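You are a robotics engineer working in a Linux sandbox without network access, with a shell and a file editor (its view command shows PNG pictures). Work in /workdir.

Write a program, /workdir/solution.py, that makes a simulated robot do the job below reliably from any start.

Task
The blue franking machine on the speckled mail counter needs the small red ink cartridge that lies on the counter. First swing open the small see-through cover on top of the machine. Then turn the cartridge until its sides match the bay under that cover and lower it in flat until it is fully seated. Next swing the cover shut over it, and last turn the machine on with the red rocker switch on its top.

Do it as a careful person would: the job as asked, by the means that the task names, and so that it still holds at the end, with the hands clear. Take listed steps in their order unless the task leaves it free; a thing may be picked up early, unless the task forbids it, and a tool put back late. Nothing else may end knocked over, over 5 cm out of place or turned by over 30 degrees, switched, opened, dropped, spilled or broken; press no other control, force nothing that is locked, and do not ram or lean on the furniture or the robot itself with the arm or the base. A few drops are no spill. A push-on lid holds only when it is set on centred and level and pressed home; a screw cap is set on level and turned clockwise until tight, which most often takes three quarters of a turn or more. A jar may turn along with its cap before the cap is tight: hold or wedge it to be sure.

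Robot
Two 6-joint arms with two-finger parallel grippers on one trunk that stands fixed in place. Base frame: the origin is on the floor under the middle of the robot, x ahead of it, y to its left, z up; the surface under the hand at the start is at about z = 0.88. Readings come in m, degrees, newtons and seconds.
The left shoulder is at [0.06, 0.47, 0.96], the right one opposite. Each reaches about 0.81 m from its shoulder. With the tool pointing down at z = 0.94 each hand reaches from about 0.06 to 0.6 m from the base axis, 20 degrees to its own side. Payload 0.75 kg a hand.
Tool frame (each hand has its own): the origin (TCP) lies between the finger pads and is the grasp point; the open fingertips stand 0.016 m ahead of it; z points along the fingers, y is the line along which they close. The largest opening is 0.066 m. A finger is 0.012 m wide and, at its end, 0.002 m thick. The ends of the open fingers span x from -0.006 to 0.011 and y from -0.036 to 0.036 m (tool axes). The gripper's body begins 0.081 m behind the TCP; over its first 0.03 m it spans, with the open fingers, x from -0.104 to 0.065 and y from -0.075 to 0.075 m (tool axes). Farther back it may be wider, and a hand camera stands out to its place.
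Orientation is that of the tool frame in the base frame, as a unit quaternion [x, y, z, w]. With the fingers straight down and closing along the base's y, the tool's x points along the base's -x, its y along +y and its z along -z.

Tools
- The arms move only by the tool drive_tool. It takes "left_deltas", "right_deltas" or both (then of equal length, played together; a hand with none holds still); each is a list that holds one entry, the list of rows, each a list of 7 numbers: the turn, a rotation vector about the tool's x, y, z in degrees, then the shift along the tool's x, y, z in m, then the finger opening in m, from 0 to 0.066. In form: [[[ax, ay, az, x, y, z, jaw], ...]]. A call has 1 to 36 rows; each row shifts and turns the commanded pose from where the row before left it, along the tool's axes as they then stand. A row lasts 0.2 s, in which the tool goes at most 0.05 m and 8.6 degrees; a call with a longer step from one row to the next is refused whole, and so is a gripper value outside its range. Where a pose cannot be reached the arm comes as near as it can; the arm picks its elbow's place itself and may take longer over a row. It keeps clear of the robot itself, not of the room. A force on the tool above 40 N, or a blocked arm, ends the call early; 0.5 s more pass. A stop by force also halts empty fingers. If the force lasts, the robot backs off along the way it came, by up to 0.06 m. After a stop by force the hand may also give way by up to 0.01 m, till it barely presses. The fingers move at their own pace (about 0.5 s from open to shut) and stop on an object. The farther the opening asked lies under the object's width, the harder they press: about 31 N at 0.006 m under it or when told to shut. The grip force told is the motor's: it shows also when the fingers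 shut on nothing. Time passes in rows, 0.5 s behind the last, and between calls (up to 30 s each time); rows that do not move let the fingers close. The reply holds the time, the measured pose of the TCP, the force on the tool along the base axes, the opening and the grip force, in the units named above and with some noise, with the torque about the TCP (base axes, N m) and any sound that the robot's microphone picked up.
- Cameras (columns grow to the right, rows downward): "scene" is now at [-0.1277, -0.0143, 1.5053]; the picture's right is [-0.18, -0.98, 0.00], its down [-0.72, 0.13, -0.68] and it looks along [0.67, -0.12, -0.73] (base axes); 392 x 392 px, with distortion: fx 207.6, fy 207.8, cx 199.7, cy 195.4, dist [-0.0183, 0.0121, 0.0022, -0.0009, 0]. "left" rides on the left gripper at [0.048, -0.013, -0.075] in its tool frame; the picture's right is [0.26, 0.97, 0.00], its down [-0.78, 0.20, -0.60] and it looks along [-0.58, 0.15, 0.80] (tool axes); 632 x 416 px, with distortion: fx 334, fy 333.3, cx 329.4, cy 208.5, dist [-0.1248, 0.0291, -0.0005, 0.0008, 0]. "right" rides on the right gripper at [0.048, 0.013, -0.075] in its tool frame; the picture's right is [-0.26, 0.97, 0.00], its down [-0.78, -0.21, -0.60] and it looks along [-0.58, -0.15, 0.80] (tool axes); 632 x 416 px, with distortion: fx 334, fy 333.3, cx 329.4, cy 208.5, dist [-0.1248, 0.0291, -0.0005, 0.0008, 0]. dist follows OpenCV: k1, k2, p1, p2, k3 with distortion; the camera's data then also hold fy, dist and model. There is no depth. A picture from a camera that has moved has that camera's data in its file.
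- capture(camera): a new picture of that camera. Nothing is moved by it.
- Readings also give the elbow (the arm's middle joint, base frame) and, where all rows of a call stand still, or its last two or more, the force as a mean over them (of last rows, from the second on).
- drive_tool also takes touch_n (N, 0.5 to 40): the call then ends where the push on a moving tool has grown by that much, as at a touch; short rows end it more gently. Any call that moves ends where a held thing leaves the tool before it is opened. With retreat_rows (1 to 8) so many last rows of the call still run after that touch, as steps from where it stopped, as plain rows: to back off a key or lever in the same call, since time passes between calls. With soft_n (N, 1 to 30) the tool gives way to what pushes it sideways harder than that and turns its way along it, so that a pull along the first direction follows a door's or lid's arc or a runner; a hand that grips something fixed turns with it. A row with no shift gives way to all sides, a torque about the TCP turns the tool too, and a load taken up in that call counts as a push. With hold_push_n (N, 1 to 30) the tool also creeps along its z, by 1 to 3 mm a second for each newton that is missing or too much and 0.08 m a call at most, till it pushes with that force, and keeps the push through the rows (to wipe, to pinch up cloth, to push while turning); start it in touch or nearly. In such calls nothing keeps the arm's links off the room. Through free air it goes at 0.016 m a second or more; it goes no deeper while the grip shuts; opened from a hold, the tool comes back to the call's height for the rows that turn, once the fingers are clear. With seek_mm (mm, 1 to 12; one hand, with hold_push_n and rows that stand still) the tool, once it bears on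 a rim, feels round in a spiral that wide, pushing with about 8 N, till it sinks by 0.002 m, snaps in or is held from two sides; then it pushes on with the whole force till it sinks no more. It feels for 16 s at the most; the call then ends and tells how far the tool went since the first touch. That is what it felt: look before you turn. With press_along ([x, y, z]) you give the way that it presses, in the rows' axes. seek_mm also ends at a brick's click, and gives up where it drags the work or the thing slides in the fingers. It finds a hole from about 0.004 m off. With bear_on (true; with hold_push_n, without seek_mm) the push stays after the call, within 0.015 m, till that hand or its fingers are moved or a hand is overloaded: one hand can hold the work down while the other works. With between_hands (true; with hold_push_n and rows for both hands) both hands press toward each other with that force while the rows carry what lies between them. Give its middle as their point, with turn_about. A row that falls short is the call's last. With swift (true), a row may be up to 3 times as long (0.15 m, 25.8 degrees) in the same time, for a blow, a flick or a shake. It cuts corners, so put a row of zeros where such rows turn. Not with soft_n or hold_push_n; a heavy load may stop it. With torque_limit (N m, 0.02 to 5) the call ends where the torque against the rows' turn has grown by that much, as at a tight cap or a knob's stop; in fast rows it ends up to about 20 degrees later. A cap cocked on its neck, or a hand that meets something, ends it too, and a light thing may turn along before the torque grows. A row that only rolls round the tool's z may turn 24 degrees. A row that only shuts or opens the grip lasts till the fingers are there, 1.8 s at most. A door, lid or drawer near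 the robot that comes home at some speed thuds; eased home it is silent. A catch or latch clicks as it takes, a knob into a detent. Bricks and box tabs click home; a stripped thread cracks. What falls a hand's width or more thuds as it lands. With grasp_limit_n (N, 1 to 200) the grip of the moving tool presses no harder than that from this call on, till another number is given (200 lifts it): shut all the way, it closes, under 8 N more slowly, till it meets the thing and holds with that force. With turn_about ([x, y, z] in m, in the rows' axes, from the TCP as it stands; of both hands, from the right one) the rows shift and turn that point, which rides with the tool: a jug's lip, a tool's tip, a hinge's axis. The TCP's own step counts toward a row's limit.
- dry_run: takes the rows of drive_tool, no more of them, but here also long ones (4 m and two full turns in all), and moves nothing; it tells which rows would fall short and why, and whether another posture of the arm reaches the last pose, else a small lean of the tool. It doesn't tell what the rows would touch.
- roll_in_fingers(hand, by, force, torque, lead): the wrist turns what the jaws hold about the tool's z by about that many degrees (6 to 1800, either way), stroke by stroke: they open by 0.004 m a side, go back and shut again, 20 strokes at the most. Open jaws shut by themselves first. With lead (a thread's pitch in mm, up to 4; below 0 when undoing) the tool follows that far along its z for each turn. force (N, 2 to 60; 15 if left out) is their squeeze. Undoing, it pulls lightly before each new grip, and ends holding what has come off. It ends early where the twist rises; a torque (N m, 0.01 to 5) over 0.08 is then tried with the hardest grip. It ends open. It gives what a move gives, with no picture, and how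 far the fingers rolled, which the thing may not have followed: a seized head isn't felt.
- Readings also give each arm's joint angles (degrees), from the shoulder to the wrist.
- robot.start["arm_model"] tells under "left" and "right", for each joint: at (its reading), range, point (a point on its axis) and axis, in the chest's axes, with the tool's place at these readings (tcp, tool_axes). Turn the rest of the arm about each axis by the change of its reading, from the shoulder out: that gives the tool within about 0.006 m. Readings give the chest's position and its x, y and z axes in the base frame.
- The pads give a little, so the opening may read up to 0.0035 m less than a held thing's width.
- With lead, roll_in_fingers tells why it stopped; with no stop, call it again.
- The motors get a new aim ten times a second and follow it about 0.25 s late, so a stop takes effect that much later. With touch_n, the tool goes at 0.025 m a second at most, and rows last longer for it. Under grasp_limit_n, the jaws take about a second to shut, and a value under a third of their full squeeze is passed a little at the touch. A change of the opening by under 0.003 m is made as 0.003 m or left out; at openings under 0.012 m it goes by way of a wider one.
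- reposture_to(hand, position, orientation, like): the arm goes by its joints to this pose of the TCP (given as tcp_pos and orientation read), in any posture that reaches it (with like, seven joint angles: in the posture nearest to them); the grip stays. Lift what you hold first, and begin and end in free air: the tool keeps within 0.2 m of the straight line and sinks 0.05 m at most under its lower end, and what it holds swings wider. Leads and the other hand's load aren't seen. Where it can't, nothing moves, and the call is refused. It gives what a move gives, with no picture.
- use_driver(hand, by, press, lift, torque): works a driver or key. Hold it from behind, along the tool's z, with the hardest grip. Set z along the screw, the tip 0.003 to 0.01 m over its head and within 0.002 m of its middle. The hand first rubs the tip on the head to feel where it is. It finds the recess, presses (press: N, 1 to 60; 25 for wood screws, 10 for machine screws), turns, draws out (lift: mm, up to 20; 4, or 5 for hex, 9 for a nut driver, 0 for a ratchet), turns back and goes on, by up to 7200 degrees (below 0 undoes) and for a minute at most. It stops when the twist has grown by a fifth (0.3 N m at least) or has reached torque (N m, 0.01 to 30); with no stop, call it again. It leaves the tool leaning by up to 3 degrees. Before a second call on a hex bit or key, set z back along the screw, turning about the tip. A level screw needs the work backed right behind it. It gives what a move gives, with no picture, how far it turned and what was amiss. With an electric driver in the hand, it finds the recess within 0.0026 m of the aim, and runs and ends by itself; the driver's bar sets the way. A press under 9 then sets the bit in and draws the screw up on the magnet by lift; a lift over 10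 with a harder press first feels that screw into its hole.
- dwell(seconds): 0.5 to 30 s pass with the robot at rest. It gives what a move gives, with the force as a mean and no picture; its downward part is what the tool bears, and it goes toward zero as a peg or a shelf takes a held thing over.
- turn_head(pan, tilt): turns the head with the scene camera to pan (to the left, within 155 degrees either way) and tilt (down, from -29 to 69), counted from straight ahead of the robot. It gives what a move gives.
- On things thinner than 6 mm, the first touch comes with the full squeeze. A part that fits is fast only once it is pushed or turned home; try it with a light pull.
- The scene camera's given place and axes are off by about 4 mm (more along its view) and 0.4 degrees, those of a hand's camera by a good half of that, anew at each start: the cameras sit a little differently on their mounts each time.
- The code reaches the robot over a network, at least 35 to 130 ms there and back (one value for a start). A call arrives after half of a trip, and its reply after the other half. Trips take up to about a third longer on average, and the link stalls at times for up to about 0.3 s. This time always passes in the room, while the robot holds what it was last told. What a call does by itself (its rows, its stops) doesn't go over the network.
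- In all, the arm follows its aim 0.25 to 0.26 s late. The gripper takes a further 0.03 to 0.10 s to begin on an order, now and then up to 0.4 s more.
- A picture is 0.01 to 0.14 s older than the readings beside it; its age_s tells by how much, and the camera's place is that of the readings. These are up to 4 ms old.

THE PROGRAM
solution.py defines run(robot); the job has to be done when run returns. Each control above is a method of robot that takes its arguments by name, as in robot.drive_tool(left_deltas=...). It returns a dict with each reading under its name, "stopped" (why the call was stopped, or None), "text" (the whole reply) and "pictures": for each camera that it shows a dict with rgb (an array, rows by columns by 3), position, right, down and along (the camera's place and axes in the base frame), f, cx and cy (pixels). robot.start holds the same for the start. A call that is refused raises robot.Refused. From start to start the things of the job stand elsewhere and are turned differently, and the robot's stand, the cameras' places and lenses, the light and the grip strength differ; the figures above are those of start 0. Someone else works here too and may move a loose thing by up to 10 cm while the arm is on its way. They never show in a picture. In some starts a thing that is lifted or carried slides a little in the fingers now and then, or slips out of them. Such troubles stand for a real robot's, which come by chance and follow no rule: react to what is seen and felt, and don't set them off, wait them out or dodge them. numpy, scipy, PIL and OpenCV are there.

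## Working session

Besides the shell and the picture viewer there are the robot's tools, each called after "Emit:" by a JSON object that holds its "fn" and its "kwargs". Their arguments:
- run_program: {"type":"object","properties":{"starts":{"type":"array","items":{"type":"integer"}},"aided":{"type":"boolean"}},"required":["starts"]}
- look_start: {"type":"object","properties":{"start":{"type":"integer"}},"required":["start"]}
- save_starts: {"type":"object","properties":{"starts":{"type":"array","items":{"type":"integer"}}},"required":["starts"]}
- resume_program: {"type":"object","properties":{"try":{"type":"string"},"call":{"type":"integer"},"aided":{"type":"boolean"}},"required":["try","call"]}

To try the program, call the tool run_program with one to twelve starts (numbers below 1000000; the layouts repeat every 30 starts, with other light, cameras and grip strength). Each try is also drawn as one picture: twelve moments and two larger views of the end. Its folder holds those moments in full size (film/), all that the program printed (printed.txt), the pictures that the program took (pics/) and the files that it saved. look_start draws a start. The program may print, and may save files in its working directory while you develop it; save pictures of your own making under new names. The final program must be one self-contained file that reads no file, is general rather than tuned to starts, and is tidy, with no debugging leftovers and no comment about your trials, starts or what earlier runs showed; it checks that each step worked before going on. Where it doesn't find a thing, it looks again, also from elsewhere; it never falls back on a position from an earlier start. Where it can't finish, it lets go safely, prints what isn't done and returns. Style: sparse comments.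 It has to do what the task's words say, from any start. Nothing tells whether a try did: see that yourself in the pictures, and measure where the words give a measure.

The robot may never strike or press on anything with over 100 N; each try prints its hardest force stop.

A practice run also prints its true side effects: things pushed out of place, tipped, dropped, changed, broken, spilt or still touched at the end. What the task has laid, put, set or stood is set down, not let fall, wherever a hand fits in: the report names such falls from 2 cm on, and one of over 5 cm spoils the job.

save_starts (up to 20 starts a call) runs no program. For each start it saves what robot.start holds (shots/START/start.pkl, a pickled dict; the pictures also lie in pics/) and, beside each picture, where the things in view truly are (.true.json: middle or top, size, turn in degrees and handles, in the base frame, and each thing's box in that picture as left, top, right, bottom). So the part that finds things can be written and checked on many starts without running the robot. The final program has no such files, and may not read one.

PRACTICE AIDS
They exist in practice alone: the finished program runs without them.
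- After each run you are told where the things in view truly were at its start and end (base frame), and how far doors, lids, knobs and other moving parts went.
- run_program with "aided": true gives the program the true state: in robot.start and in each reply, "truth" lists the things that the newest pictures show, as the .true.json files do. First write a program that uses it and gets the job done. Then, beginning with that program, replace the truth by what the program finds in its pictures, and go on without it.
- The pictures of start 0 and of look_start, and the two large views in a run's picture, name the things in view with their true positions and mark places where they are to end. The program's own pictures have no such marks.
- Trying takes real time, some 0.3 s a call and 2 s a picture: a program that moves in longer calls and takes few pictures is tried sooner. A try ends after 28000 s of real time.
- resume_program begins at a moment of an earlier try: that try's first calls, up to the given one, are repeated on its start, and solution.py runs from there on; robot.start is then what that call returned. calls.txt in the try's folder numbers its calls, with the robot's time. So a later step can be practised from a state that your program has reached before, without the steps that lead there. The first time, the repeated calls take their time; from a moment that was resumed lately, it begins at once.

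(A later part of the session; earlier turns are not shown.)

```bash
cd /workdir; cat src/c_vision.py
```

```text
# ---------------------------------------------------------------- seeing

class View:
    """One picture with its camera."""

    def __init__(self, picture):
        self.rgb = cv2.GaussianBlur(np.asarray(picture['rgb'], np.float32), (0, 0), 0.7)
        axes = np.array([picture['right'], picture['down'], picture['along']], float).T
        self.pose = placed(picture['position'], Rotation.from_matrix(axes))
        self.focal = np.array([picture['f'], picture.get('fy', picture['f'])])
        self.centre = np.array([picture['cx'], picture['cy']])
        self.dist = np.array(picture.get('dist', np.zeros(5)), float)
        self.white = np.percentile(self.rgb[::3, ::3].min(2), 97)
        pale = self.rgb[::3, ::3][self.rgb[::3, ::3].min(2) > 0.6 * self.white]
        balanced = self.rgb * (pale.mean() / np.median(pale, 0) / self.white)
        self.red, self.green, self.blue = np.moveaxis(balanced.astype(np.float32), -1, 0).copy()

    def pixels(self, points):
        """Where points, given in the camera's axes, lie in the picture."""
        depth = np.maximum(points[..., Z], 1e-3)
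        x, y = points[..., X] / depth, points[..., Y] / depth
        k1, k2, p1, p2, k3 = self.dist
        r = x * x + y * y
        radial = 1 + r * (k1 + r * (k2 + r * k3))
        return np.stack([x * radial + 2 * p1 * x * y + p2 * (r + 2 * x * x),
                         y * radial + 2 * p2 * x * y + p1 * (r + 2 * y * y)], -1) * self.focal + self.centre

    def read(self, image, points):
        return sample(image, self.pixels(points))

    def rays(self, pixels):
        """Lines of sight through pixels, in the camera's axes."""
        flat = (np.reshape(pixels, (-1, 1, 2)) - self.centre) / self.focal
        return unit(np.insert(cv2.undistortPoints(flat, np.eye(3), self.dist)[:, 0], 2, 1, 1))

    def whiteness(self):
        colours = self.red, self.green, self.blue
        return 2 * np.min(colours, 0) - np.max(colours, 0)

    def redness(self):
        return np.clip((self.red - np.maximum(self.green, self.blue)) / (self.red + self.green + 0.15) / 0.3, 0, 1)


def sample(image, pixels):
    """Interpolated values, NaN outside the picture."""
    return ndimage.map_coordinates(image, [pixels[..., 1], pixels[..., 0]], order=1, cval=np.nan)


def blobs(mask, least):
    """Centres and areas of a mask's patches, the largest first."""
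    _, _, stats, centres = cv2.connectedComponentsWithStats(mask.astype(np.uint8))
    areas = stats[1:, cv2.CC_STAT_AREA]
    return [(centres[i + 1], areas[i]) for i in np.argsort(-areas) if areas[i] >= least]


def edge(start, end, outward, count, margin=0.15):
    """Rows of point, outward direction and direction along, for points on a straight edge."""
    start, end = np.asarray(start, float), np.asarray(end, float)
    points = start + (end - start) * np.linspace(margin, 1 - margin, count)[:, None]
    return np.stack(np.broadcast_arrays(points, outward, unit(end - start)), 1)


def rectangle(pose, length, width, spacing=0.004):
    corners = apply(pose, [(length, width, 0), (-length, width, 0), (-length, -width, 0), (length, -width, 0)])
    sides = []
    for start, end in zip(corners, np.roll(corners, -1, 0)):
        size = np.linalg.norm(end - start)
        outward = np.cross(unit(end - start), pose[:3, Z])
        sides.append(edge(start, end, outward, int(np.clip(size / spacing, 2, 10)), min(0.003 / size, 0.3)))
    return np.vstack(sides)


def edge_pixels(view, pose, edges):
    """Places of edge points in the picture, and the outward normals there."""
    here, outside, onward = (view.pixels(apply(pose, edges[:, 0] + 1e-4 * step)) for step in (0, edges[:, 1], edges[:, 2]))
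    normal = unit((onward - here)[:, ::-1] * [1, -1] + 1e-12)
    return here, normal * np.sign(np.sum(normal * (outside - here), 1) + 1e-12)[:, None]


def find_edges(view, pose, image, edges, least, width, reach, plain):
    """Steepest fall of the image outward across each edge point, within reach pixels; from a plain face, the first."""
    here, normal = edge_pixels(view, pose, edges)
    steps = np.arange(-reach - 1.5, reach + 1.6, 0.5)
    across = here[:, None] + normal[:, None] * steps[:, None]
    along = (normal[:, ::-1] * [1, -1])[:, None]
    profile = np.mean([sample(image, across + k * along) for k in np.arange(-width, width + 0.1, 1.5)], 0)
    fall = np.nan_to_num(profile[:, :-4] - profile[:, 4:])
    merit = fall * (1 - 0.3 * (steps[2:-2] / reach) ** 2)
    if plain:
        merit[:, 6:] -= np.maximum.accumulate(np.abs(fall), 1)[:, :-6]
    best = np.argmax(merit[:, 1:-1], 1) + 1
    before, peak, after = (fall[np.arange(len(best)), best + k] for k in (-1, 0, 1))
    offset = steps[best + 2] + 0.25 * np.clip((after - before) / np.maximum(2 * peak - before - after, 1e-9), -2, 2)
    return here + normal * offset[:, None], normal, (peak > least) & np.isfinite(profile).all(1)


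class Fit:
    """Pose of a thing in the camera's axes, fitted to its edges and held to a prior.

    outline(pose) lists the visible edges as (image, edges, least fall, half width, pixel error).
    """

    def __init__(self, view, outline, pose, prior, spread, reaches, plain=False):
        information = inv(spread)
        motion = between(prior, pose)
        probes = np.vstack([np.zeros(6), np.diag([1e-2] * 3 + [1e-5] * 3)])
        for reach in reaches:
            parts = outline(prior @ twist(motion))
            found = [find_edges(view, prior @ twist(motion), *part[:4], reach, plain) for part in parts]
            target, normal, seen = (np.concatenate(column) for column in zip(*found))
            points = np.vstack([part[1][:, 0] for part in parts])
            error = np.concatenate([np.broadcast_to(part[4], len(part[1])) for part in parts])
            for _ in range(4):
                misses = np.sum((view.pixels(apply(prior @ twist(motion + probes), points)) - target) * normal, -1)
                slope = (misses[1:] - misses[0]) / probes.sum(1)[1:, None]
                weight = seen / error ** 2 / (1 + (misses[0] / (0.3 * reach * error)) ** 2)
                self.spread = inv(information + (slope * weight) @ slope.T)
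                motion = motion - self.spread @ (information @ motion + (slope * weight) @ misses[0])
        self.pose = prior @ twist(motion)
        self.matches = int(np.sum(seen & (np.abs(misses[0]) < 1.2 * error)))
        self.share = self.matches / len(points)
        self.surprise = motion @ information @ motion


def find_machine(view):
    """The machine's pose from the scene camera, or None."""
    total = view.red + view.green + view.blue + 0.15
    blue = np.clip((view.blue - view.red) / total / 0.15, 0, 1)
    pale = np.clip(view.green, 0, 0.8) * (1 - blue)
    warm = np.clip((view.red - view.blue) / total / 0.2, 0, 1)
    body = np.vstack([grid([-0.042, 0.062], np.linspace(-0.055, 0.155, 8), [-0.005]),
                      grid([-0.02, 0.01, 0.04], [-0.055, 0.155], [-0.005]),
                      grid([-0.134], np.linspace(-0.055, 0.12, 8), [-0.05])])
    keys = np.vstack([apply(pose, grid([0], np.linspace(-0.6, 0.6, 1 + int(width / 0.008)) * width, [0]))
                      for pose, _, width in FRONT_KEYS[:3] + [DISPLAY]] + [[key[0][:3, 3] for key in KEYPAD]])
    accents = np.vstack([apply(FRONT_KEYS[3][0], grid([0], [-0.01, 0, 0.01], [0])), ROCKER + [0, 0, 0.005]])

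    def score(poses):
        seen = inv(view.pose) @ poses
        return sum(np.nan_to_num(view.read(image, apply(seen, points))).mean(-1)
                   for image, points in ((blue, body), (pale, keys), (warm, accents))) / 3

    best, best_score = None, 0.55
    patches = cv2.morphologyEx((blue > 0.8).astype(np.uint8), cv2.MORPH_CLOSE, np.ones((5, 5)))
    for centre, _ in blobs(patches, 100)[:6]:
        ray = view.pose[:3, :3] @ view.rays(centre)[0]
        middle = view.pose[:3, 3] + ray * (BAY_FLOOR_Z - 0.03 - view.pose[Z, 3]) / min(ray[Z], -1e-3)
        pose = shift(middle[X] + 0.04, middle[Y] - 0.04, BAY_FLOOR_Z)
        for step, turn in ((0.008, 5), (0.002, 1.2), (0.0007, 0.4)):
            tries = grid(np.arange(-6, 7) * step, np.arange(-6, 7) * step, np.arange(-4, 5) * turn)
            poses = pose @ shift(tries[:, 0], tries[:, 1], 0) @ spin(Z, tries[:, 2])
            scores = score(poses)
            pose = poses[np.argmax(scores)]
        if scores.max() > best_score:
            best, best_score = pose, scores.max()
    return best


KEY_EDGES = np.vstack([rectangle(*key) for key in KEYPAD + FRONT_KEYS])
DISPLAY_EDGES = rectangle(*DISPLAY)


def fit_machine(view, prior, spread, search):
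    """The machine in a hand camera, looked for up to search degrees from the prior."""
    def outline(pose):
        sight = unit(inv(pose)[:3, 3] - KEY_EDGES[:, 0])
        flank_shows = np.sum(sight * KEY_EDGES[:, 1], 1) > 0.1
        return [(view.red, KEY_EDGES, 0.07, 1.5, np.where(flank_shows, 2.5, 0.8)), (view.red, DISPLAY_EDGES, 0.07, 1.5, 0.8)]

    image = np.log(cv2.GaussianBlur(view.red, (0, 0), 1.0) + 0.12)
    edges = np.vstack([KEY_EDGES, DISPLAY_EDGES])[::3]
    angles = np.arange(-search, search + 0.1, 0.75)
    turns = twist(grid(angles, angles, [0], [0], [0], [0]))
    starts = []
    for roll, depth in itertools.product(np.arange(-(search // 4), search // 4 + 1) * 3.5, (-0.012, 0, 0.012)):
        poses = turns @ shift(0, 0, depth) @ spin(Z, roll) @ prior
        inside, outside = (view.read(image, apply(poses, edges[:, 0] + k * edges[:, 1])) for k in (-0.002, 0.002))
        scores = np.nan_to_num(np.clip(inside - outside, -0.6, 0.6)).sum(1)
        starts.append((scores.max(), poses[np.argmax(scores)]))
    starts.sort(key=lambda start: -start[0])
    fits = [Fit(view, outline, pose, prior, spread, (7, 5, 3, 2, 2)) for _, pose in starts[:4]]
    return max(fits, key=lambda fit: fit.matches - 0.3 * fit.surprise)


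def fit_bay(view, prior, spread):
    """The machine from just over its bay, where the fingers and the held cartridge hide most of the keys."""
    blueness = np.maximum(view.blue - view.red, 0)
    casing = ndimage.maximum_filter(blueness, 9) > 0.06
    keys = KEY_EDGES[view.read(casing.astype(float), apply(prior, KEY_EDGES[:, 0])) > 0.5]
    rim = edge((-0.023, -0.027, RIM), (-0.023, 0.027, RIM), (1, 0, 0), 24, 0.1)
    parts = [(view.red, keys, 0.15, 1.5, 1.5), (view.red, DISPLAY_EDGES, 0.15, 1.5, 0.8),
             (np.log(view.blue + 0.05) - 2 * np.maximum(view.red - view.blue, 0), rim, 0.2, 4.5, 1.0)]
    fits = [Fit(view, lambda _: parts, prior @ shift(x, y, 0), prior, spread, (7, 5, 3, 2))
            for x, y in grid([-0.003, 0, 0.003], [-0.002, 0.002])]
    return max(fits, key=lambda fit: fit.matches - 0.5 * fit.surprise)


def fit_fingers(view, side):
    """The hand camera's true mount from the open fingertips, or None."""
    edges = []
    for sign, corners in zip((side, -side), FINGER_OUTLINES):
        corners = np.insert(corners, 1, sign * OPEN / 2, 1)
        edges += [edge(a, b, np.cross([0, 1, 0], unit(b - a)), 10) for a, b in zip(corners, corners[1:])]
    edges = np.vstack(edges)
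    prior = inv(camera_mount(side))
    dark = -np.log(view.red + view.green + view.blue + 0.4)
    normal = edge_pixels(view, prior, edges)[1]
    poses = prior @ shift(grid(*[np.arange(-0.007, 0.0071, 0.001)] * 3))
    places = view.pixels(apply(poses, edges[:, 0]))
    contrast = np.clip(sample(dark, places - 3 * normal) - sample(dark, places + 3 * normal), -0.4, 0.4)
    fit = Fit(view, lambda _: [(-view.green, edges, 0.03, 3, 1.0)], poses[np.argmax(contrast.sum(1))],
              prior, np.diag([1e-4] * 3 + [0.003 ** 2] * 3), (4, 3, 2))
    return inv(fit.pose) if fit.share > 0.75 else None


def search_cartridge(view, poses, turn=8, slide=0.006):
    """The pose, grown from the given ones, whose red sides and white top best explain the picture."""
    random = np.random.default_rng(0)
    middle = poses[:, :3, 3].mean(0)
    spots = grid(*[np.linspace(-1, 1, 44)] * 2) + random.uniform(-0.02, 0.02, (44 * 44, 2))
    pixels = view.pixels(middle) + spots * view.focal * 0.06 / max(middle[Z], 0.06)
    pale = view.whiteness()
    rough = ndimage.maximum_filter(pale, 5) - ndimage.minimum_filter(pale, 5)
    red, bright, rough, light = (sample(image, pixels) for image in (view.redness(), pale, rough, view.red + view.blue))
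    useful = light > 0.3
    if useful.sum() < 50:
        return poses[0]
    as_side = (2 * red - 1)[useful]
    as_top = np.where(bright > 0.25, np.clip(0.5 - 6 * rough / np.maximum(bright, 0.1), -0.5, 0.25), -1)[useful]
    rays = view.rays(pixels[useful]).astype(np.float32)

    def score(batch):
        back = inv(batch).astype(np.float32)
        pace = 1 / (back[:, :3, :3] @ rays.T + 1e-9)
        centre, half = -back[:, :3, 3:] * pace, np.abs(pace) * np.float32(CARTRIDGE / 2)[:, None]
        entry = (centre - half).max(1)
        hit = entry < (centre + half).min(1)
        top = hit & (entry == centre[:, Z] - half[:, Z]) & (pace[:, Z] < 0)
        return (hit & ~top) @ as_side + top @ as_top

    for scale in 0.7 ** np.arange(7):
        scores = np.concatenate([score(poses[first:first + 300]) for first in range(0, len(poses), 300)])
        best = poses[np.argsort(-scores)[:3 + int(37 * scale)]]
        jolts = random.normal(size=(500, 6)) * np.repeat([turn, slide], 3) * scale
        poses = np.concatenate([best, best[np.arange(500) % len(best)] @ twist(jolts)])
    return best[0]


def fit_cartridge(view, starts, prior, spread, sunk=False):
    """The cartridge's pose from its outline, the best from several starts; sunk in the bay, only its top shows."""
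    red, white = view.red - view.green, view.whiteness()
    normals = np.vstack([np.eye(3), -np.eye(3)])

    def outline(pose):
        shows = np.sum(unit(inv(pose)[:3, 3] - normals * CARTRIDGE / 2) * normals, 1) > np.where(sunk, 1, 0.06)
        shows[Z] |= sunk
        sides, top = [np.empty((0, 3, 3))], [np.empty((0, 3, 3))]
        for face, beyond in itertools.permutations(range(6), 2):
            along = np.cross(normals[face], normals[beyond])
            if shows[face] and along.any() and (not shows[beyond] or beyond == Z):
                corner = (normals[face] + normals[beyond]) * CARTRIDGE / 2 - [0, 0, CAP * (Z in (face, beyond))]
                ends = corner - along * CARTRIDGE / 2, corner + along * CARTRIDGE / 2
                (top if face == Z else sides).append(edge(*ends, normals[beyond], 10))
        return [(red, np.vstack(sides), 0.05, 1.5, 0.8), (white, np.vstack(top), 0.04, 4.5, 1.0)]

    fits = [Fit(view, outline, pose, prior, spread, (8, 6, 4, 3, 2), plain=True) for pose in starts]
    return max(fits, key=lambda fit: fit.matches - 0.5 * fit.surprise)


def haze(view, machine, points):
    """How grey the blue casing looks at these points; the cover greys it."""
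    red, blue = (view.read(image, apply(machine, points)) for image in (view.red, view.blue))
    return np.where(blue > 0.12, (red + 0.03) / (blue + 0.03), np.nan)


def bay_is_bare(view, machine):
    back_wall = grid([0.023], np.linspace(-0.02, 0.02, 9), [0.024, 0.028, 0.032])
    front_wall = grid([-0.027], np.linspace(-0.02, 0.02, 9), [0.004, 0.009])
    return np.nanmedian(haze(view, machine, back_wall)) - np.nanmedian(haze(view, machine, front_wall)) < 0.1


def cover_angle(view, machine):
    """The angle of a cover that is nearly shut, from its front edge; None if that isn't seen."""
    angles = np.arange(-3, 9, 0.25)
    lip = grid([-0.0605], np.linspace(-0.024, 0.024, 25), [-0.0015])
    above, below = (haze(view, machine @ shift(HINGE) @ spin(Y, angles + step), lip) for step in (1.2, -1.2))
    steps = np.nan_to_num(np.clip(above - below, -0.3, 0.3)).mean(1)
    return angles[np.argmax(steps)] if steps.max() > 0.04 else None


def display_is_on(view, machine):
    """The display is blank while the machine is off, and shows dark figures once it is on."""
    spots = grid(np.linspace(-0.009, 0.009, 13), np.linspace(-0.058, 0.058, 80), [0])
    shade = np.nan_to_num(view.read(view.green, apply(machine @ DISPLAY[0], spots))).reshape(13, 80)
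    figures = (shade < 0.7 * ndimage.maximum_filter(shade, (13, 9))).any(0)
    return figures.mean() > 0.35
```

```bash
cd /workdir; cat src/d_arm.py src/e_room.py
```

```text
# ---------------------------------------------------------------- moving

def slopes(function, at, steps):
    """Jacobian of a pose-valued function, as twists in the pose's own axes."""
    return (between(function(at), function(at + np.diag(steps))) / np.asarray(steps)[:, None]).T


def strain(q):
    """Cost of a run of postures: infinite beyond the limits, rising near full stretch."""
    room = np.minimum(q - JOINT_LOW, JOINT_HIGH - q).min(-1)
    bend = q[..., 2] - ELBOW_CRANK
    fine = (room > 6) & (bend > 12) & (q[..., 4] > 14)
    cost = np.maximum(STRETCHED - bend, 0) / 12 + np.maximum(25 - q[..., 4], 0) / 10 + np.maximum(14 - room, 0) / 8
    jumps = np.abs(np.diff(q, axis=-2, prepend=q[..., :1, :])).max(-1) > 90
    return np.where(fine & ~jumps, cost, np.inf).max(-1)


class Arm:
    """One arm, steered by its true pose: the readings plus errors that the hand camera has shown."""

    def __init__(self, robot, name):
        self.robot, self.name, self.side = robot, name, SIDE[name]
        self.mount, self.mount_known = camera_mount(self.side), False
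        self.error = np.zeros(9)
        self.doubt = np.diag([1.5, 0.7, 0.7, 3, 3, 3, 0.01, 0.01, 0.01]) ** 2
        # how far each joint rests from its command after turning forward, and backward
        self.lag = np.array([[-0.2, 0.15, -0.15, -0.3, -0.2, -0.4], [0.2, 2.25, 0.85, 0.3, 0.4, 0.4]])
        self.jaw = OPEN
        self.command = None
        self.clicks = 0
        self.take(robot.start)
        self.home = self.q.copy()
        self.calibrate(View(robot.start['pictures'][name]))

    def take(self, reply):
        joints = np.delete(np.array(reply[f'{self.name}_joint angles'], float), 2)
        read = placed(reply[f'{self.name}_tcp_pos'], Rotation.from_quat(reply[f'{self.name}_orientation']))
        scale = np.array([0.15] * 3 + [0.0002] * 3)
        slope = slopes(lambda q: forward(self.side, q), joints, [0.01] * 6) / scale[:, None]
        miss = between(forward(self.side, joints), read) / scale
        self.q = joints + np.linalg.solve(slope.T @ slope + np.eye(6) / 0.1 ** 2, slope.T @ miss)
        self.width = reply[f'{self.name}_width']
        self.reply = reply
        self.clicks += 'click' in reply['text']

    def calibrate(self, view):
        if not self.mount_known and self.width > OPEN - 0.001:
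            mount = fit_fingers(view, self.side)
            if mount is not None:
                self.mount, self.mount_known = mount, True

    def pose(self, q=None, error=None):
        error = self.error if error is None else error
        return shift(error[..., 6:]) @ forward(self.side, (self.q if q is None else q) + error[..., :6])

    def joints_for(self, poses):
        return inverse(self.side, shift(-self.error[6:]) @ poses) - self.error[:6]

    def capture(self):
        view = View(self.robot.capture(camera=self.name)['pictures'][self.name])
        self.calibrate(view)
        return view

    def camera(self, error=None):
        return self.pose(error=error) @ self.mount

    def expect(self, thing, slack):
        """Where the hand camera should see a thing, how surely, and how that bears on the arm's errors."""
        slope = slopes(lambda error: inv(self.camera(error)) @ thing, self.error, [0.01] * 6 + [1e-5] * 3)
        spread = slope @ self.doubt @ slope.T + np.diag(np.square(slack) + np.square([0.2] * 3 + [0.0005] * 3))
        return inv(self.camera()) @ thing, spread, slope

    def learn(self, fit, thing, slack):
        """Corrects the arm's errors by a fit of a thing whose pose is known up to slack; gives the thing's pose."""
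        prior, spread, slope = self.expect(thing, slack)
        gain = self.doubt @ slope.T @ inv(spread)
        self.error = self.error + gain @ between(prior, fit.pose)
        self.doubt = self.doubt - gain @ (spread - fit.spread) @ gain.T
        return self.camera() @ fit.pose

    def anchor(self):
        """Makes the commanded pose known, by commanding the place where the arm rests."""
        self.command = self.q - self.lag.mean(0)
        pose = forward(self.side, self.command)
        with contextlib.suppress(self.robot.Refused):
            self.take(self.robot.reposture_to(hand=self.name, position=pose[:3, 3].tolist(),
                                              orientation=Rotation.from_matrix(pose[:3, :3]).as_quat().tolist(),
                                              like=np.insert(self.command, 2, 0).tolist()))

    @property
    def stretched(self):
        return self.q[2] - ELBOW_CRANK < STRETCHED

    def send(self, commands, resumes=2):
        """Plays one row for each commanded posture."""
        poses = forward(self.side, np.vstack([self.command, commands]))
        rows = [[*map(float, row), self.jaw] for row in between(poses[:-1], poses[1:])]
        self.command = None
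        for first in range(0, len(rows), 36):
            try:
                self.take(self.robot.drive_tool(**{f'{self.name}_deltas': [rows[first:first + 36]]}))
            except self.robot.Refused as refusal:
                raise Trouble(f'the {self.name} arm refused a move: {refusal}') from None
            stop = self.reply['stopped']
            if stop and 'force' in stop and self.stretched and resumes:
                self.anchor()
                rest = commands[np.argmin(np.linalg.norm(commands - self.command, axis=1)):]
                return self.send(self.paced(np.vstack([self.command, rest]), 0.015, each=True), resumes - 1)
            if stop:
                raise Trouble(f'the {self.name} arm {stop}')
        self.command = commands[-1]

    def grip(self, opening):
        if self.command is None:
            self.anchor()
        self.jaw = float(opening)
        self.send(np.tile(self.command, (3, 1)))

    def follow(self, postures, step=0.02, free=True):
        """Runs through postures, leading each joint by its friction. In free air the friction is learnt too."""
        if self.command is None:
            self.anchor()
        if not np.isfinite(postures).all():
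            raise Trouble(f'a place is out of the {self.name} arm\'s reach')
        start = self.q
        path = self.paced(np.vstack([start, postures]), step)
        lag = start - self.command
        commands = []
        for turn, q in zip(np.diff(np.vstack([start, path]), axis=0), path):
            wanted = lag - 8 * turn
            lag = np.clip(wanted, *self.lag)
            commands.append(q - lag)
        self.send(self.paced(np.vstack([self.command, commands]), 0.04, each=True))
        travel = np.abs(self.q - start)
        noise = np.minimum(travel / 40, 1) * [0.4, 0.4, 0.4, 1.2, 1.2, 1.2] + 0.03
        self.doubt = self.doubt + np.diag([*noise, *[0.0002] * 3]) ** 2
        if free and not self.stretched:
            change = np.where(wanted != lag, self.q - self.command - lag, 0)
            side = np.array([wanted < lag, wanted > lag])
            self.lag = self.lag + np.clip(change, -0.7, 0.7) * np.where(side, 0.8, 0.5 * (travel > 3))
            self.lag[1] = np.maximum(self.lag[1], self.lag[0] + 0.1)

    def paced(self, corners, step, each=False):
        """Postures along a polyline, one a row, slowing toward its end; with each, no corner is skipped."""
        fine = np.linspace(corners[:-1], corners[1:], 9, axis=1)
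        poses = forward(self.side, fine)
        moves = between(poses[:, :-1].reshape(-1, 4, 4), poses[:, 1:].reshape(-1, 4, 4))
        rows = np.maximum(np.linalg.norm(moves[:, 3:], axis=1) / step, np.linalg.norm(moves[:, :3], axis=1) / min(7, 350 * step))
        if each:
            counts = np.ceil(8 * rows.reshape(-1, 8).max(1) + 1e-9).astype(int)
            return np.vstack([np.linspace(a, b, n + 1)[1:] for a, b, n in zip(corners, corners[1:], counts)])
        along = np.r_[0, np.cumsum(rows + 1e-9)]
        marks = np.linspace(0, along[-1], int(along[-1]) + 2)
        if len(marks) > 2:
            marks = np.r_[marks[:-1], marks[-2] + (marks[-1] - marks[-2]) * np.array([0.55, 0.85, 1])]
        track = np.vstack([corners[0], fine[:, 1:].reshape(-1, 6)])
        return np.stack([np.interp(marks[1:], along, joint) for joint in track.T], 1)

    def trace(self, poses, step=0.008, free=True):
        """Moves the tool in straight lines through poses."""
        poses = np.concatenate([[self.pose()], np.reshape(poses, (-1, 4, 4))])
        line = [a @ twist(np.linspace(0, 1, 5)[1:, None] * between(a, b)) for a, b in zip(poses, poses[1:])]
        self.follow(self.joints_for(np.concatenate(line)), step, free)

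    def miss(self, pose):
        """Distance and angle by which the tool is off a pose."""
        off = between(self.pose(), pose)
        return np.linalg.norm(off[3:]), np.linalg.norm(off[:3])

    def offset(self, pose):
        return (self.pose() - pose)[:3, 3]

    def settle(self, pose, across=0.001, upright=0.001, free=True):
        """Closes in on a pose; where the friction isn't learnt, by aiming beyond it."""
        within, aim = np.array([across, across, upright]), pose
        for _ in range(5):
            if (np.abs(self.offset(pose)) < within).all() and self.miss(pose)[1] < 1:
                return
            self.trace(aim, free=free)
            if self.stretched or not free:
                aim = shift(-0.7 * np.clip(self.offset(pose), -0.004, 0.004)) @ aim
        if (np.abs(self.offset(pose)) > within + 0.004).any():
            raise Trouble(f'the {self.name} hand is held up')

    def lower(self, pose):
        """Goes down to a pose till it is there or bears on something; gives the height that is left."""
        aim = pose
        for _ in range(4):
            self.trace(aim, 0.004, free=False)
            left = self.offset(pose)[Z]
            if left < 0.002 or self.reply[f'{self.name}_wrist_force'][Z] > 13:
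                break
            aim = shift(0, 0, -min(0.8 * left, 0.006)) @ aim
        return left

    def push(self, rest, point, force):
        """Leans with a point of the tool, from the posture rest, with about this upward force."""
        levers = (apply(self.pose(rest + 0.01 * np.eye(6)), [point]) - apply(self.pose(rest), [point]))[:, 0, Z] / 0.01
        self.follow([rest + force * levers * np.degrees(1) ** 2 / STIFFNESS], 0.005, free=False)

# ---------------------------------------------------------------- keeping clear

def block(x, y, z, frame=np.eye(4)):
    """A box from its spans: its pose and half sizes."""
    low, high = np.array([x, y, z], float).T
    return frame @ shift((low + high) / 2), (high - low) / 2


MACHINE_BLOCKS = [
    block((-0.052, 0.075), (-0.068, 0.168), (-0.14, -0.005)),
    block((-0.034, 0.04), (0.05, 0.137), (-0.14, 0.003)),
    block((-0.027, 0.027), (-0.031, 0.031), (-0.14, RIM)),
    block((-0.02, 0.06), (-0.068, 0.13), (-0.05, 0), shift(-0.1124, 0, -0.024) @ SLOPE),
    block((-0.136, -0.05), (-0.068, 0.13), (-0.14, -0.035)),
    block((-0.171, -0.045), (-0.25, 0.43), (-0.14, -0.089)),
    block((-0.057, -0.043), (-0.25, 0.43), (-0.14, -0.078))]
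SHUT_COVER_BLOCK = block((-0.035, 0.028), (-0.033, 0.033), (RIM, 0.041))
OPEN_COVER_BLOCK = block((0.024, 0.04), (-0.033, 0.033), (RIM, 0.1))
COUNTER_EDGE = -0.32
COUNTER_BLOCKS = [block((COUNTER_EDGE, 0.3), (-1, 0.69), (-1, -0.139)), block((-0.3, 0.3), (-1, -0.42), (-1, 0.095))]
STAND_BLOCK = block((-0.5, 0.18), (-0.7, 0.7), (0, 0.833))

# (x, z, thickness) round a finger
FINGER = np.array([(-0.002, 0.016, 0.002), (0.009, 0.016, 0.002), (-0.007, -0.01, 0.011), (0.018, -0.01, 0.011),
                   (-0.012, -0.028, 0.018), (-0.018, -0.045, 0.024), (0.03, -0.045, 0.024), (-0.022, -0.06, 0.028)])
BODY = np.vstack([grid([-0.035, -0.012, 0.012, 0.035], np.linspace(-0.075, 0.075, 7), [-0.07]),
                  grid([-0.035, 0.035], [-0.075, -0.038, 0.038, 0.075], [-0.111]),
                  grid([0.05, 0.067], [-0.03, 0, 0.03], [-0.066, -0.1]),
                  *(grid([x], [-0.023, 0, 0.023], [z]) for x, z in
                    ((-0.058, -0.085), (-0.081, -0.089), (-0.104, -0.093), (-0.112, -0.12))),
                  grid([-0.04, 0.04], [-0.04, 0.04], [-0.15, -0.2, -0.24])])
CORNERS = grid(*[[-0.5, 0, 0.5]] * 3) * CARTRIDGE


def hand_points(opening, held=None):
    """Points on the hand's skin, and on the cartridge if it is held at this pose."""
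    x, z, thickness = FINGER.T
    fingers = [np.stack([x, sign * (opening / 2 + out * thickness), z], 1) for sign in (1, -1) for out in (0, 1)]
    return np.vstack([*fingers, BODY] + ([] if held is None else [apply(held, CORNERS)]))


class Room:
    """What the arms have to keep clear of."""

    def __init__(self, machine):
        self.machine = self.counter = machine
        self.cover_open = False

    def distance(self, points, extra=()):
        cover = OPEN_COVER_BLOCK if self.cover_open else SHUT_COVER_BLOCK
        blocks = ([(self.machine @ pose, half) for pose, half in MACHINE_BLOCKS + [cover]]
                  + [(self.counter @ pose, half) for pose, half in COUNTER_BLOCKS] + [STAND_BLOCK, *extra])
        nearest = np.inf
        for pose, half in blocks:
            beyond = np.abs(apply(inv(pose), points.reshape(-1, 3))) - half
            nearest = np.minimum(nearest, np.linalg.norm(np.maximum(beyond, 0), axis=1) + np.minimum(beyond.max(1), 0))
        return nearest.reshape(points.shape[:-1])

    def first_hit(self, camera, ray, radius=0.017):
        """Where a ball that flies along a camera's ray meets something, or None."""
        points = apply(camera, np.arange(0.05, 1.5, 0.003)[:, None] * ray)
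        touching = self.distance(points) < radius
        return points[np.argmax(touching)] if touching.any() else None

    def cost(self, arm, runs, points, gap=0.006):
        """Cost of runs of tool poses: infinite out of reach or nearer to anything than gap."""
        cost = strain(arm.joints_for(runs))
        reached = np.flatnonzero(np.isfinite(cost))
        for first in range(0, len(reached), 500):
            some = reached[first:first + 500]
            nearest = self.distance(apply(runs[some], points)).min((1, 2))
            cost[some] += np.where(nearest < gap, np.inf, np.maximum(0.022 - nearest, 0) / 0.006)
        return cost

    def route(self, arm, goal, points, extra):
        """Postures that lead to the goal over everything, raised at the shoulder as far as needed."""
        for rises in sorted(itertools.product((0, 6, 12, 20, 30, 45), repeat=2), key=sum):
            corners = np.array([arm.q, arm.q, goal, goal])
            corners[1:3, 1] -= rises
            path = np.concatenate([np.linspace(a, b, n) for a, b, n in zip(corners, corners[1:], (6, 30, 6))])
            poses = arm.pose(path)
            gaps = self.distance(apply(poses, points), extra).min(1)
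            way = np.r_[0, np.cumsum(np.linalg.norm(np.diff(poses[:, :3, 3], axis=0), axis=1))]
            needed = np.minimum(gaps[0] + 0.25 * way, gaps[-1] + 0.25 * (way[-1] - way)) - 0.004
            if (gaps > np.minimum(needed, 0.04)).all() and (path > JOINT_LOW).all():
                return corners[1:]
        raise Trouble(f'there is no free way for the {arm.name} arm')
```

```bash
cd /workdir; cat src/f_job.py
```

```text
# ---------------------------------------------------------------- the job

# how far the machine may be from where it was last seen: on arriving, and while working at it
ARRIVING, WORKING = np.array([0, 0, 3, 0.015, 0.015, 0]), np.array([0, 0, 0.7, 0.002, 0.002, 0])
# tool poses in the cartridge's frame: across any two faces, and the shallow ones that go with it into the bay
ANY_GRIPS = np.concatenate([RESTING[k] @ spin(Z, turn) @ spin(Y, np.arange(0, 360, 10)) @ shift(-0.004, 0, -0.015)
                            for k, turn in itertools.product((0, 2), (0, 90, 180, 270)) if (k, turn % 180) != (2, 90)])
BAY_PITCHES = np.arange(45, 76, 2.5)
BAY_GRIPS = shift(-0.003, 0, CARTRIDGE[Z] / 2 - 0.010) @ leaning(BAY_PITCHES) @ shift(-LOWER_TIP)
BEFORE_BAY, OVER_BAY, IN_BAY = shift(-0.065, 0, 0.07), shift(0, 0, 0.062), shift(0, 0, 0.032)
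SEATED = shift(0, 0, CARTRIDGE[Z] / 2)


def backed_off(poses):
    return shift(0, 0, 0.015) @ poses @ shift(0.012, 0, -0.045)


def span(grips):
    """The cartridge's width between the fingers."""
    return np.abs(grips[..., :3, Y]) @ CARTRIDGE


def same_way_round(cartridge, like):
    """The cartridge looks the same after half a turn: the one of both poses that is nearer to like."""
    return min(cartridge @ spin(Z, [0, 180]), key=lambda pose: np.linalg.norm(between(like, pose)[:3]))


def on_arc(angle, radius):
    return shift(HINGE) @ spin(Y, angle) @ shift(-np.asarray(radius, float), 0, 0) @ spin(Y, -np.asarray(angle))


class Job:
    def __init__(self, robot):
        self.robot = robot
        self.arms = [Arm(robot, name) for name in SIDE]
        self.busy = self.room = None
        self.cartridge = self.held = None
        self.luck = np.random.default_rng(0)
        self.setbacks = 0
        self.maybe_in_bay = False

    # ------------------------------------------------------------ getting about

    def cheapest(self, costs, what):
        """Index of the lowest cost; after setbacks the choice varies."""
        if not np.isfinite(costs).any():
            raise Trouble(f'{what} is out of reach')
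        costs = costs + self.luck.uniform(0, min(0.3 * self.setbacks, 1), np.shape(costs))
        return np.unravel_index(np.argmin(costs), np.shape(costs))

    def travel(self, arm, goal):
        """Takes an arm to a pose or a posture by a free way, with the other arm parked."""
        if self.busy not in (None, arm):
            self.park()
        self.busy = arm
        q = arm.joints_for(goal) if goal.ndim == 2 else goal
        if not np.isfinite(q).all():
            raise Trouble(f'a place is out of the {arm.name} arm\'s reach')
        lying = [(self.cartridge, CARTRIDGE / 2)] if self.cartridge is not None else []
        arm.follow(self.room.route(arm, q, hand_points(arm.width, self.held), lying), 0.035)
        if arm.miss(arm.pose(q))[0] > 0.025:
            arm.command = None
            raise Trouble(f'the {arm.name} arm did not get through')

    def park(self):
        if self.busy:
            self.travel(self.busy, self.busy.home)
        self.busy = None

    def stance(self, places, tips, pitches, what):
        """Picks an arm and brings it to the machine; gives it with tool poses that take the tips through the places."""
        options = grid(pitches, [8, 14, 20, 28, 35, 45], [-45, -30, -15, 0, 15, 30, 45])

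        def weigh(arm):
            runs = places @ leaning(options[:, :1], arm.side * options[:, 1:2]) @ spin(Z, arm.side * options[:, 2:]) @ shift(-tips)
            return runs, self.room.cost(arm, self.room.machine @ runs, BODY) + np.abs(options) @ [0.04, 0.02, 0.03]

        arm = self.arms[self.cheapest([weigh(arm)[1].min() + 0.5 * (arm is not self.busy) for arm in self.arms], what)[0]]
        self.visit_machine(arm)
        runs, costs = weigh(arm)
        return arm, runs[self.cheapest(costs, what)]

    def recover(self):
        """Gets the hand clear after a setback; a cartridge that it still holds is set down."""
        self.setbacks += 1
        arm = self.busy
        if arm is None:
            return
        with contextlib.suppress(Trouble):
            if self.held is None or arm.width < 0.02:
                self.held = None
                if arm.width > 0.02:
                    arm.grip(OPEN)
                arm.trace(shift(0, 0, 0.02) @ arm.pose() @ shift(0, 0, -0.03), free=False)
            else:
                arm.follow([arm.q - [0, 4, 0, 0, 0, 0]], 0.008, free=False)
                places, to_go = self.resting_places()
                costs = self.grip_costs(arm, places @ inv(self.held), arm.width) + to_go
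                self.set_down(arm, places[self.cheapest(costs, 'the counter')])

    # ------------------------------------------------------------ finding things

    def scene_views(self):
        """Pictures from the head: as it stands, then with the arms parked and from other angles."""
        yield View(self.robot.capture(camera='scene')['pictures']['scene'])
        self.park()
        for pan, tilt in ((0, 48), (25, 52), (-25, 52), (0, 62), (0, 38)):
            self.robot.turn_head(pan=pan, tilt=tilt)
            yield View(self.robot.capture(camera='scene')['pictures']['scene'])

    def locate_machine(self):
        for view in self.scene_views():
            machine = find_machine(view)
            if machine is not None:
                self.room = self.room or Room(machine)
                self.room.machine = machine
                return
        raise Trouble('the franking machine is not in sight')

    def sight_machine(self, arm, slack=WORKING):
        """Looks at the machine with the hand; gives the picture and the machine's pose in it, or None."""
        view = arm.capture()
        prior, spread, _ = arm.expect(self.room.machine, slack)
        fit = fit_machine(view, prior, spread, 9 if slack is ARRIVING else 3)
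        if fit.matches < (100 if slack is ARRIVING else 70):
            return None
        self.room.machine = laid_flat(arm.learn(fit, self.room.machine, slack))[0]
        return view, fit.pose

    def visit_machine(self, arm):
        """Brings the open hand to where it sees the whole top of the machine."""
        for _ in range(3):
            spots = grid([-0.085, -0.11, -0.14], [0.02, 0.06, 0.1], [0.1], [62, 72], [8 * arm.side, 20 * arm.side])
            places = shift(spots[:, :3]) @ leaning(spots[:, 3], spots[:, 4])
            costs = self.room.cost(arm, self.room.machine @ places[:, None], BODY) + np.abs(spots - spots[0]) @ [10, 8, 0, 0.03, 0.02]
            if arm.jaw != OPEN:
                arm.grip(OPEN)
            self.travel(arm, self.room.machine @ places[self.cheapest(costs, 'the machine')])
            sight = self.sight_machine(arm, ARRIVING)
            if sight:
                return sight
            self.setbacks += 1
            self.park()
            self.locate_machine()
        raise Trouble('the hand camera does not find the machine')

    def align(self, arm, place):
        """Brings the tool near a place in the machine's frame, by sight; gives the last sight."""
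        self.travel(arm, self.room.machine @ place)
        for _ in range(3):
            sight = self.sight_machine(arm)
            if not sight:
                raise Trouble('the machine is not where it was')
            if arm.miss(self.room.machine @ place)[0] < 0.004:
                break
            arm.trace(self.room.machine @ place)
        return sight

    def red_patches(self, view, camera):
        """Places on the counter or the machine where a picture shows red of about the cartridge's size."""
        places = []
        for pixel, area in blobs(view.redness() > 0.6, 4):
            place = self.room.first_hit(camera, view.rays(pixel)[0])
            if place is not None:
                local = apply(inv(self.room.machine), [place])[0]
                size = area * (np.linalg.norm(place - camera[:3, 3]) / view.focal[0]) ** 2
                control = min(np.linalg.norm(local - spot) for spot in (ROCKER, FRONT_KEYS[3][0][:3, 3])) < 0.035
                if (2.5e-4 if control else 1e-4) < size < 3.5e-3 and -0.38 < local[Y] < 0.66 and place[Z] > COUNTER_Z:
                    places.append(place + 0.015 * unit((place - camera[:3, 3]) * [1, 1, 0]))
        return places

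    def see_cartridge(self, arm, view, starts):
        """Looks for the cartridge round these poses, and keeps its pose if it is there."""
        rough = search_cartridge(view, inv(arm.camera()) @ starts)
        fit = fit_cartridge(view, [rough], rough, np.diag([8] * 3 + [0.008] * 3) ** 2)
        if fit.share < 0.5:
            return False
        pose = arm.camera() @ fit.pose
        flat, axis = laid_flat(pose)
        flat[Z, 3] = COUNTER_Z + CARTRIDGE[axis] / 2
        slack = np.r_[30 * np.eye(3)[axis], 0.03 * (1 - np.eye(3)[axis])]
        prior, spread, _ = arm.expect(flat, slack)
        off = between(prior, fit.pose)
        if off @ inv(spread + 4 * fit.spread) @ off < 25:
            pose = laid_flat(arm.learn(fit_cartridge(view, [fit.pose, prior], prior, spread), flat, slack))[0]
        self.cartridge = pose if self.cartridge is None else same_way_round(pose, self.cartridge)
        return True

    def survey(self, arm, place):
        """Looks aslant with the hand at a place; True if the cartridge is there or near it."""
        options = grid([-25, -10, 0, 65], np.arange(0, 360, 15), [1, 1.4])
        poses = shift(place) @ leaning(options[:, 0], options[:, 1]) @ shift(options[:, 2:] * [0.05, 0, -0.09])
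        costs = self.room.cost(arm, poses[:, None], hand_points(OPEN), 0.035)
        costs += np.nan_to_num(np.abs(arm.joints_for(poses) - arm.q).max(1)) / 150 + options[:, 2] + np.abs(options[:, 0] + 10) / 60
        if arm.jaw != OPEN:
            arm.grip(OPEN)
        self.travel(arm, poses[self.cheapest(costs, 'the cartridge')])
        view = arm.capture()
        turns = grid(np.arange(0, 180, 15), *[[-0.012, 0, 0.012]] * 2)
        starts = (shift(turns[:, 1], turns[:, 2], 0) @ spin(Z, turns[:, 0]))[:, None] @ RESTING
        return any(self.see_cartridge(arm, view, shift(patch) @ starts.reshape(-1, 4, 4))
                   for patch in self.red_patches(view, arm.camera())[:3])

    def look_again(self, arm):
        """Has this arm see the cartridge for itself."""
        if not self.survey(arm, self.cartridge[:3, 3]):
            raise Trouble('the cartridge is not where it was')

    def locate_cartridge(self):
        """Finds the cartridge with the head and then with a hand; gives the arm that has seen it."""
        def places():
            if self.cartridge is not None:
                yield self.cartridge[:3, 3]
            for view in self.scene_views():
                yield from self.red_patches(view, view.pose)[:2]

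        for place in places():
            reach = [np.linalg.norm(place - shoulder(arm.side)) - 0.1 * (arm is self.loader) for arm in self.arms]
            arm = self.arms[np.argmin(reach)]
            if self.survey(arm, place):
                return arm
            self.cartridge = None
        raise Trouble('the ink cartridge is not in sight')

    # ------------------------------------------------------------ handling the cartridge

    def bay_costs(self, arm):
        runs = self.room.machine @ np.array([BEFORE_BAY, OVER_BAY, IN_BAY]) @ BAY_GRIPS[:, None]
        return self.room.cost(arm, runs, BODY, 0.004) + np.maximum(50 - BAY_PITCHES, (BAY_PITCHES - 50) / 4) / 6

    @property
    def loader(self):
        """The arm that reaches the bay best."""
        return min(self.arms, key=lambda arm: self.bay_costs(arm).min())

    def grip_costs(self, arm, poses, width):
        runs = np.stack([backed_off(poses), poses, shift(0, 0, 0.03) @ poses], -3).reshape(-1, 3, 4, 4)
        return self.room.cost(arm, runs, hand_points(width + 0.016)).reshape(poses.shape[:-2])

    def loading_grips(self, cartridges):
        """Grips that serve for the bay, and what each costs on each cartridge beyond the least possible."""
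        arm = self.loader
        grips, at_bay = np.concatenate([BAY_GRIPS, spin(Z, 180) @ BAY_GRIPS]), np.tile(self.bay_costs(arm), 2)
        poses = cartridges[:, None] @ grips
        costs = self.grip_costs(arm, poses, CARTRIDGE[Y]) + 0.3 * (1 - unit(poses[..., :2, Z])[..., X])
        return grips, np.where(cartridges[:, Z, Z, None] > 0.9, costs + at_bay - at_bay.min(), np.inf)

    def resting_places(self):
        """Poses on the counter's free front strip, and how far each leaves the cartridge from being loaded."""
        def strip(turn, faces):
            spots = grid([0.06, 0.085], np.linspace(-0.2, 0.2, 9), np.arange(0, 360, turn))
            front = apply(self.room.counter, [[COUNTER_EDGE, 0, 0]])[0, X]
            places = ((shift(front + spots[:, 0], spots[:, 1], 0) @ spin(Z, spots[:, 2]))[:, None] @ faces).reshape(-1, 4, 4)
            places[:, Z, 3] = COUNTER_Z + np.abs(places[:, Z, :3]) @ CARTRIDGE / 2
            return places

        ready, others = strip(15, RESTING[:1]), strip(45, RESTING[[0, 2, 4]])[::2]
        costs = self.loading_grips(ready)[1].min(1)
        best = np.argsort(costs)[:120]
        detours = 30 - 20 * others[:, Z, Z] + 20 * np.abs(others[:, Y, 3] + 0.05 * self.loader.side)
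        return np.concatenate([ready[best], others]), np.concatenate([costs[best], detours])

    def pick(self, arm, grip):
        width = span(grip)
        self.travel(arm, backed_off(self.cartridge @ grip))
        for _ in range(4):
            if not self.see_cartridge(arm, arm.capture(), shift(grid(*[[-0.012, 0, 0.012]] * 2, [0])) @ self.cartridge):
                raise Trouble('the cartridge is not where it was')
            if not np.isfinite(self.grip_costs(arm, self.cartridge @ grip, width - 0.008)):
                raise Trouble('the cartridge can no longer be taken this way')
            distance, angle = arm.miss(backed_off(self.cartridge @ grip))
            if distance < 0.006 and angle < 4:
                break
            arm.trace(backed_off(self.cartridge @ grip))
        arm.jaw = min(width + 0.016, OPEN)
        arm.settle(self.cartridge @ grip, 0.0015, 0.0015, free=False)
        arm.grip(0)
        if not width - 0.005 < arm.width < width + 0.002:
            raise Trouble('the fingers did not close on the cartridge as planned')
        self.held, self.cartridge = inv(grip), None
        arm.trace(shift(0, 0, 0.03) @ arm.pose())

    def check_hold(self, arm, view):
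        """Measures how the cartridge sits in the fingers; False if the picture does not tell."""
        if arm.width < 0.02:
            raise Trouble('the cartridge has slipped out')
        prior, across = inv(arm.mount) @ self.held, np.abs(self.held[Y, :3]).round()
        spread = np.diag(np.r_[1.5 + 9 * across, 0.006 - 0.005 * across]) ** 2
        fit = fit_cartridge(view, [prior, search_cartridge(view, prior[None], 5, 0.004)], prior, spread)
        if fit.share > 0.6:
            self.held = arm.mount @ fit.pose
        return fit.share > 0.6

    def set_down(self, arm, place):
        self.travel(arm, shift(0, 0, 0.03) @ place @ inv(self.held))
        self.check_hold(arm, arm.capture())
        arm.settle(shift(0, 0, 0.02) @ place @ inv(self.held), 0.003, 0.005)
        for depth in (0.004, 0.01, 0.018, 0.026):
            pose = shift(0, 0, -depth) @ place @ inv(self.held)
            arm.trace(pose, 0.005, free=False)
            if arm.pose()[Z, 3] > pose[Z, 3] + 0.003:
                break
        arm.trace(arm.pose(), free=False)
        self.cartridge, self.held = arm.pose() @ self.held, None
        arm.grip(min(arm.width + 0.018, OPEN))
        arm.trace(backed_off(arm.pose()))

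    def restage(self, seen_by):
        """Lays the cartridge where the loading arm can take it the way the bay needs."""
        places, to_go = self.resting_places()
        costs = np.full((2, len(ANY_GRIPS), len(places)), np.inf)
        for (side, arm), (index, grip) in itertools.product(enumerate(self.arms), enumerate(ANY_GRIPS)):
            taking = self.grip_costs(arm, self.cartridge @ grip, span(grip)) + (arm is not seen_by)
            if np.isfinite(taking):
                costs[side, index] = taking + self.grip_costs(arm, places @ grip, span(grip)) + to_go
        side, index, place = self.cheapest(costs, 'the cartridge')
        if self.arms[side] is not seen_by:
            self.look_again(self.arms[side])
        self.pick(self.arms[side], ANY_GRIPS[index])
        self.set_down(self.arms[side], places[place])

    def insert(self, arm):
        self.held = same_way_round(self.held, inv(BAY_GRIPS[4]))
        self.maybe_in_bay = True
        view, _ = self.align(arm, BEFORE_BAY @ inv(self.held))
        if not self.check_hold(arm, view):
            raise Trouble('the cartridge in the fingers can not be made out')
        arm.trace(self.room.machine @ np.array([BEFORE_BAY, shift(0, 0, 0.004) @ OVER_BAY]) @ inv(self.held))
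        for _ in range(3):
            view = arm.capture()
            fit = fit_bay(view, *arm.expect(self.room.machine, WORKING)[:2])
            if fit.matches >= 28:
                self.room.machine = laid_flat(arm.learn(fit, self.room.machine, WORKING))[0]
            self.check_hold(arm, view)
            arm.settle(self.room.machine @ OVER_BAY @ inv(self.held), 0.001, 0.005)
            tip = apply(inv(self.held), [LOWER_TIP, UPPER_TIP])[:, Z].min()
            if arm.lower(self.room.machine @ shift(0, 0, max(RIM + 0.0025 - tip, CARTRIDGE[Z] / 2)) @ inv(self.held)) < 0.005:
                break
            arm.trace(self.room.machine @ OVER_BAY @ inv(self.held), free=False)
        else:
            raise Trouble('the cartridge catches on the bay')
        self.held = None
        arm.grip(CARTRIDGE[Y] + 0.004)
        arm.trace(shift([0, -0.03], 0, [0.012, 0.025]) @ arm.pose(), 0.005)

    def look_into_bay(self):
        """The cartridge's pose in the machine's frame if it is in the bay label up, else None."""
        arm, (place,) = self.stance(shift(-0.045, 0, [0.065]), np.zeros(3), [60, 65, 70], 'the bay')
        view, machine = self.align(arm, place)
        prior = machine @ SEATED
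        starts = prior @ shift(grid([-0.003, 0.003], [0], [0, 0.008, 0.016]))
        fit = fit_cartridge(view, starts, prior, np.diag([8, 8, 5, 0.004, 0.004, 0.01]) ** 2, sunk=True)
        return inv(machine) @ fit.pose if fit.share > 0.7 else None

    def seat(self):
        """Whether the cartridge lies flat on the bay's floor, after a nudge if it has stuck on the way."""
        for _ in range(3):
            cartridge = self.look_into_bay()
            if cartridge is None:
                return False
            top = apply(cartridge, grid([-0.01, 0, 0.01], [-0.013, 0, 0.013], [CARTRIDGE[Z] / 2]))
            highest = top[np.argmax(top[:, Z])]
            if highest[Z] < CARTRIDGE[Z] + 0.0035:
                return True
            places = shift(highest[X], highest[Y], [highest[Z] + 0.02, CARTRIDGE[Z] - 0.002])
            arm, run = self.stance(places, LOWER_TIP, np.arange(40, 71, 5), 'the bay')
            arm.grip(0)
            self.travel(arm, self.room.machine @ run[0])
            arm.settle(self.room.machine @ run[0], 0.002, 0.005)
            arm.trace(self.room.machine @ run[[1, 0]], 0.004, free=False)
        return False

    # ------------------------------------------------------------ the steps

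    def open_cover(self):
        angles = np.linspace(20, 101, 10)
        places = np.array([shift(-0.055, 0, 0.03), shift(-0.0295, 0, 0.029), *on_arc(angles, 0.054 - 8e-5 * angles), shift(-0.03, 0, 0.09)])
        arm, run = self.stance(places, UPPER_TIP, [70, 75, 80], 'the cover')
        self.align(arm, run[0])
        arm.grip(0)
        arm.trace(self.room.machine @ run[1], 0.005, free=False)
        arm.trace(self.room.machine @ shift(0, 0, 0.008) @ run[1], 0.004, free=False)
        rest = arm.q
        for force in (10, 15, 20, 26, 32):
            arm.push(rest, UPPER_TIP, force)
            if arm.pose()[Z, 3] > (self.room.machine @ run[1])[Z, 3] + 0.016:
                break
        else:
            raise Trouble('the cover does not give way')
        height = (inv(self.room.machine) @ arm.pose())[Z, 3]
        arm.trace(self.room.machine @ run[2:-1][run[2:-1, Z, 3] > min(height, run[6, Z, 3])], 0.006, free=False)
        self.room.cover_open = True
        arm.trace(self.room.machine @ run[-1])
        if not bay_is_bare(*self.visit_machine(arm)):
            self.room.cover_open = False
            raise Trouble('the cover is still over the bay')

    def load_cartridge(self):
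        if self.maybe_in_bay and self.cartridge is None and self.seat():
            return
        for _ in range(6):
            arm = self.locate_cartridge()
            if self.loading_grips(self.cartridge[None])[1].min() < 2.5:
                if arm is not self.loader:
                    arm = self.loader
                    self.look_again(arm)
                grips, costs = self.loading_grips(self.cartridge[None])
                self.pick(arm, grips[self.cheapest(costs[0], 'the cartridge')])
                self.insert(arm)
                if not self.seat():
                    raise Trouble('the cartridge is not seated')
                return
            self.restage(arm)
        raise Trouble('the cartridge can not be taken the way the bay needs')

    def press(self, arm, forces, done):
        """Presses down with the closed fingertips, ever harder, till done says so."""
        rest = arm.q
        for force in forces:
            if done():
                break
            arm.push(rest, LOWER_TIP, -force)

    def shut_cover(self):
        dragging = [on_arc(60, 0.085), on_arc(100, 0.075), *on_arc(np.linspace(100, 14, 11), 0.058)]
        places = np.array([*dragging, *shift(-0.027, 0, [0.06, 0.042])])
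        tips = np.array([FINGER_BELLY] * len(dragging) + [LOWER_TIP] * 2)
        arm, run = self.stance(places, tips, np.arange(45, 76, 5), 'the cover')
        self.align(arm, shift(-0.03, 0, 0.02) @ run[-2])
        arm.grip(0)
        arm.trace(self.room.machine @ run[:2], 0.012)
        arm.settle(self.room.machine @ run[1], 0.002, 0.003)
        arm.trace(self.room.machine @ run[2:-2], 0.005, free=False)
        self.room.cover_open = False
        arm.settle(self.room.machine @ run[-2], 0.0015, 0.005)
        clicks = arm.clicks
        arm.trace(self.room.machine @ run[-1], 0.004, free=False)
        self.press(arm, (8, 13, 18, 24, 30), lambda: arm.clicks > clicks)
        arm.trace(self.room.machine @ run[-2])
        angle = cover_angle(*self.visit_machine(arm))
        if angle is None or angle > 2:
            self.room.cover_open = True
            raise Trouble('the cover has not caught')

    def switch_on(self):
        places = shift(ROCKER + [[-0.025, 0, 0.035], [0.008, 0, 0.024], [0.008, 0, 0.005]])
        arm, run = self.stance(places, LOWER_TIP, np.arange(40, 71, 2.5), 'the switch')
        self.align(arm, run[0])
        arm.grip(0)
        arm.settle(self.room.machine @ run[1], 0.0012, 0.005)
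        clicks = arm.clicks
        arm.trace(self.room.machine @ run[2], 0.004, free=False)
        self.press(arm, (5, 9, 14, 20), lambda: arm.clicks > clicks)
        arm.trace(self.room.machine @ run[0])
        if not display_is_on(*self.visit_machine(arm)):
            raise Trouble('the display is still blank')


def run(robot):
    job = Job(robot)
    steps = [('find the machine', job.locate_machine, 1), ('open the cover', job.open_cover, 3),
             ('seat the cartridge', job.load_cartridge, 8), ('shut the cover', job.shut_cover, 3),
             ('switch the machine on', job.switch_on, 3)]
    for number, (_, step, attempts) in enumerate(steps):
        for _ in range(attempts):
            try:
                step()
                break
            except Trouble as trouble:
                reason = trouble
                job.recover()
        else:
            print(f'Not done: {", ".join(name for name, _, _ in steps[number:])} ({reason}).')
            break
    with contextlib.suppress(Trouble):
        job.park()
```

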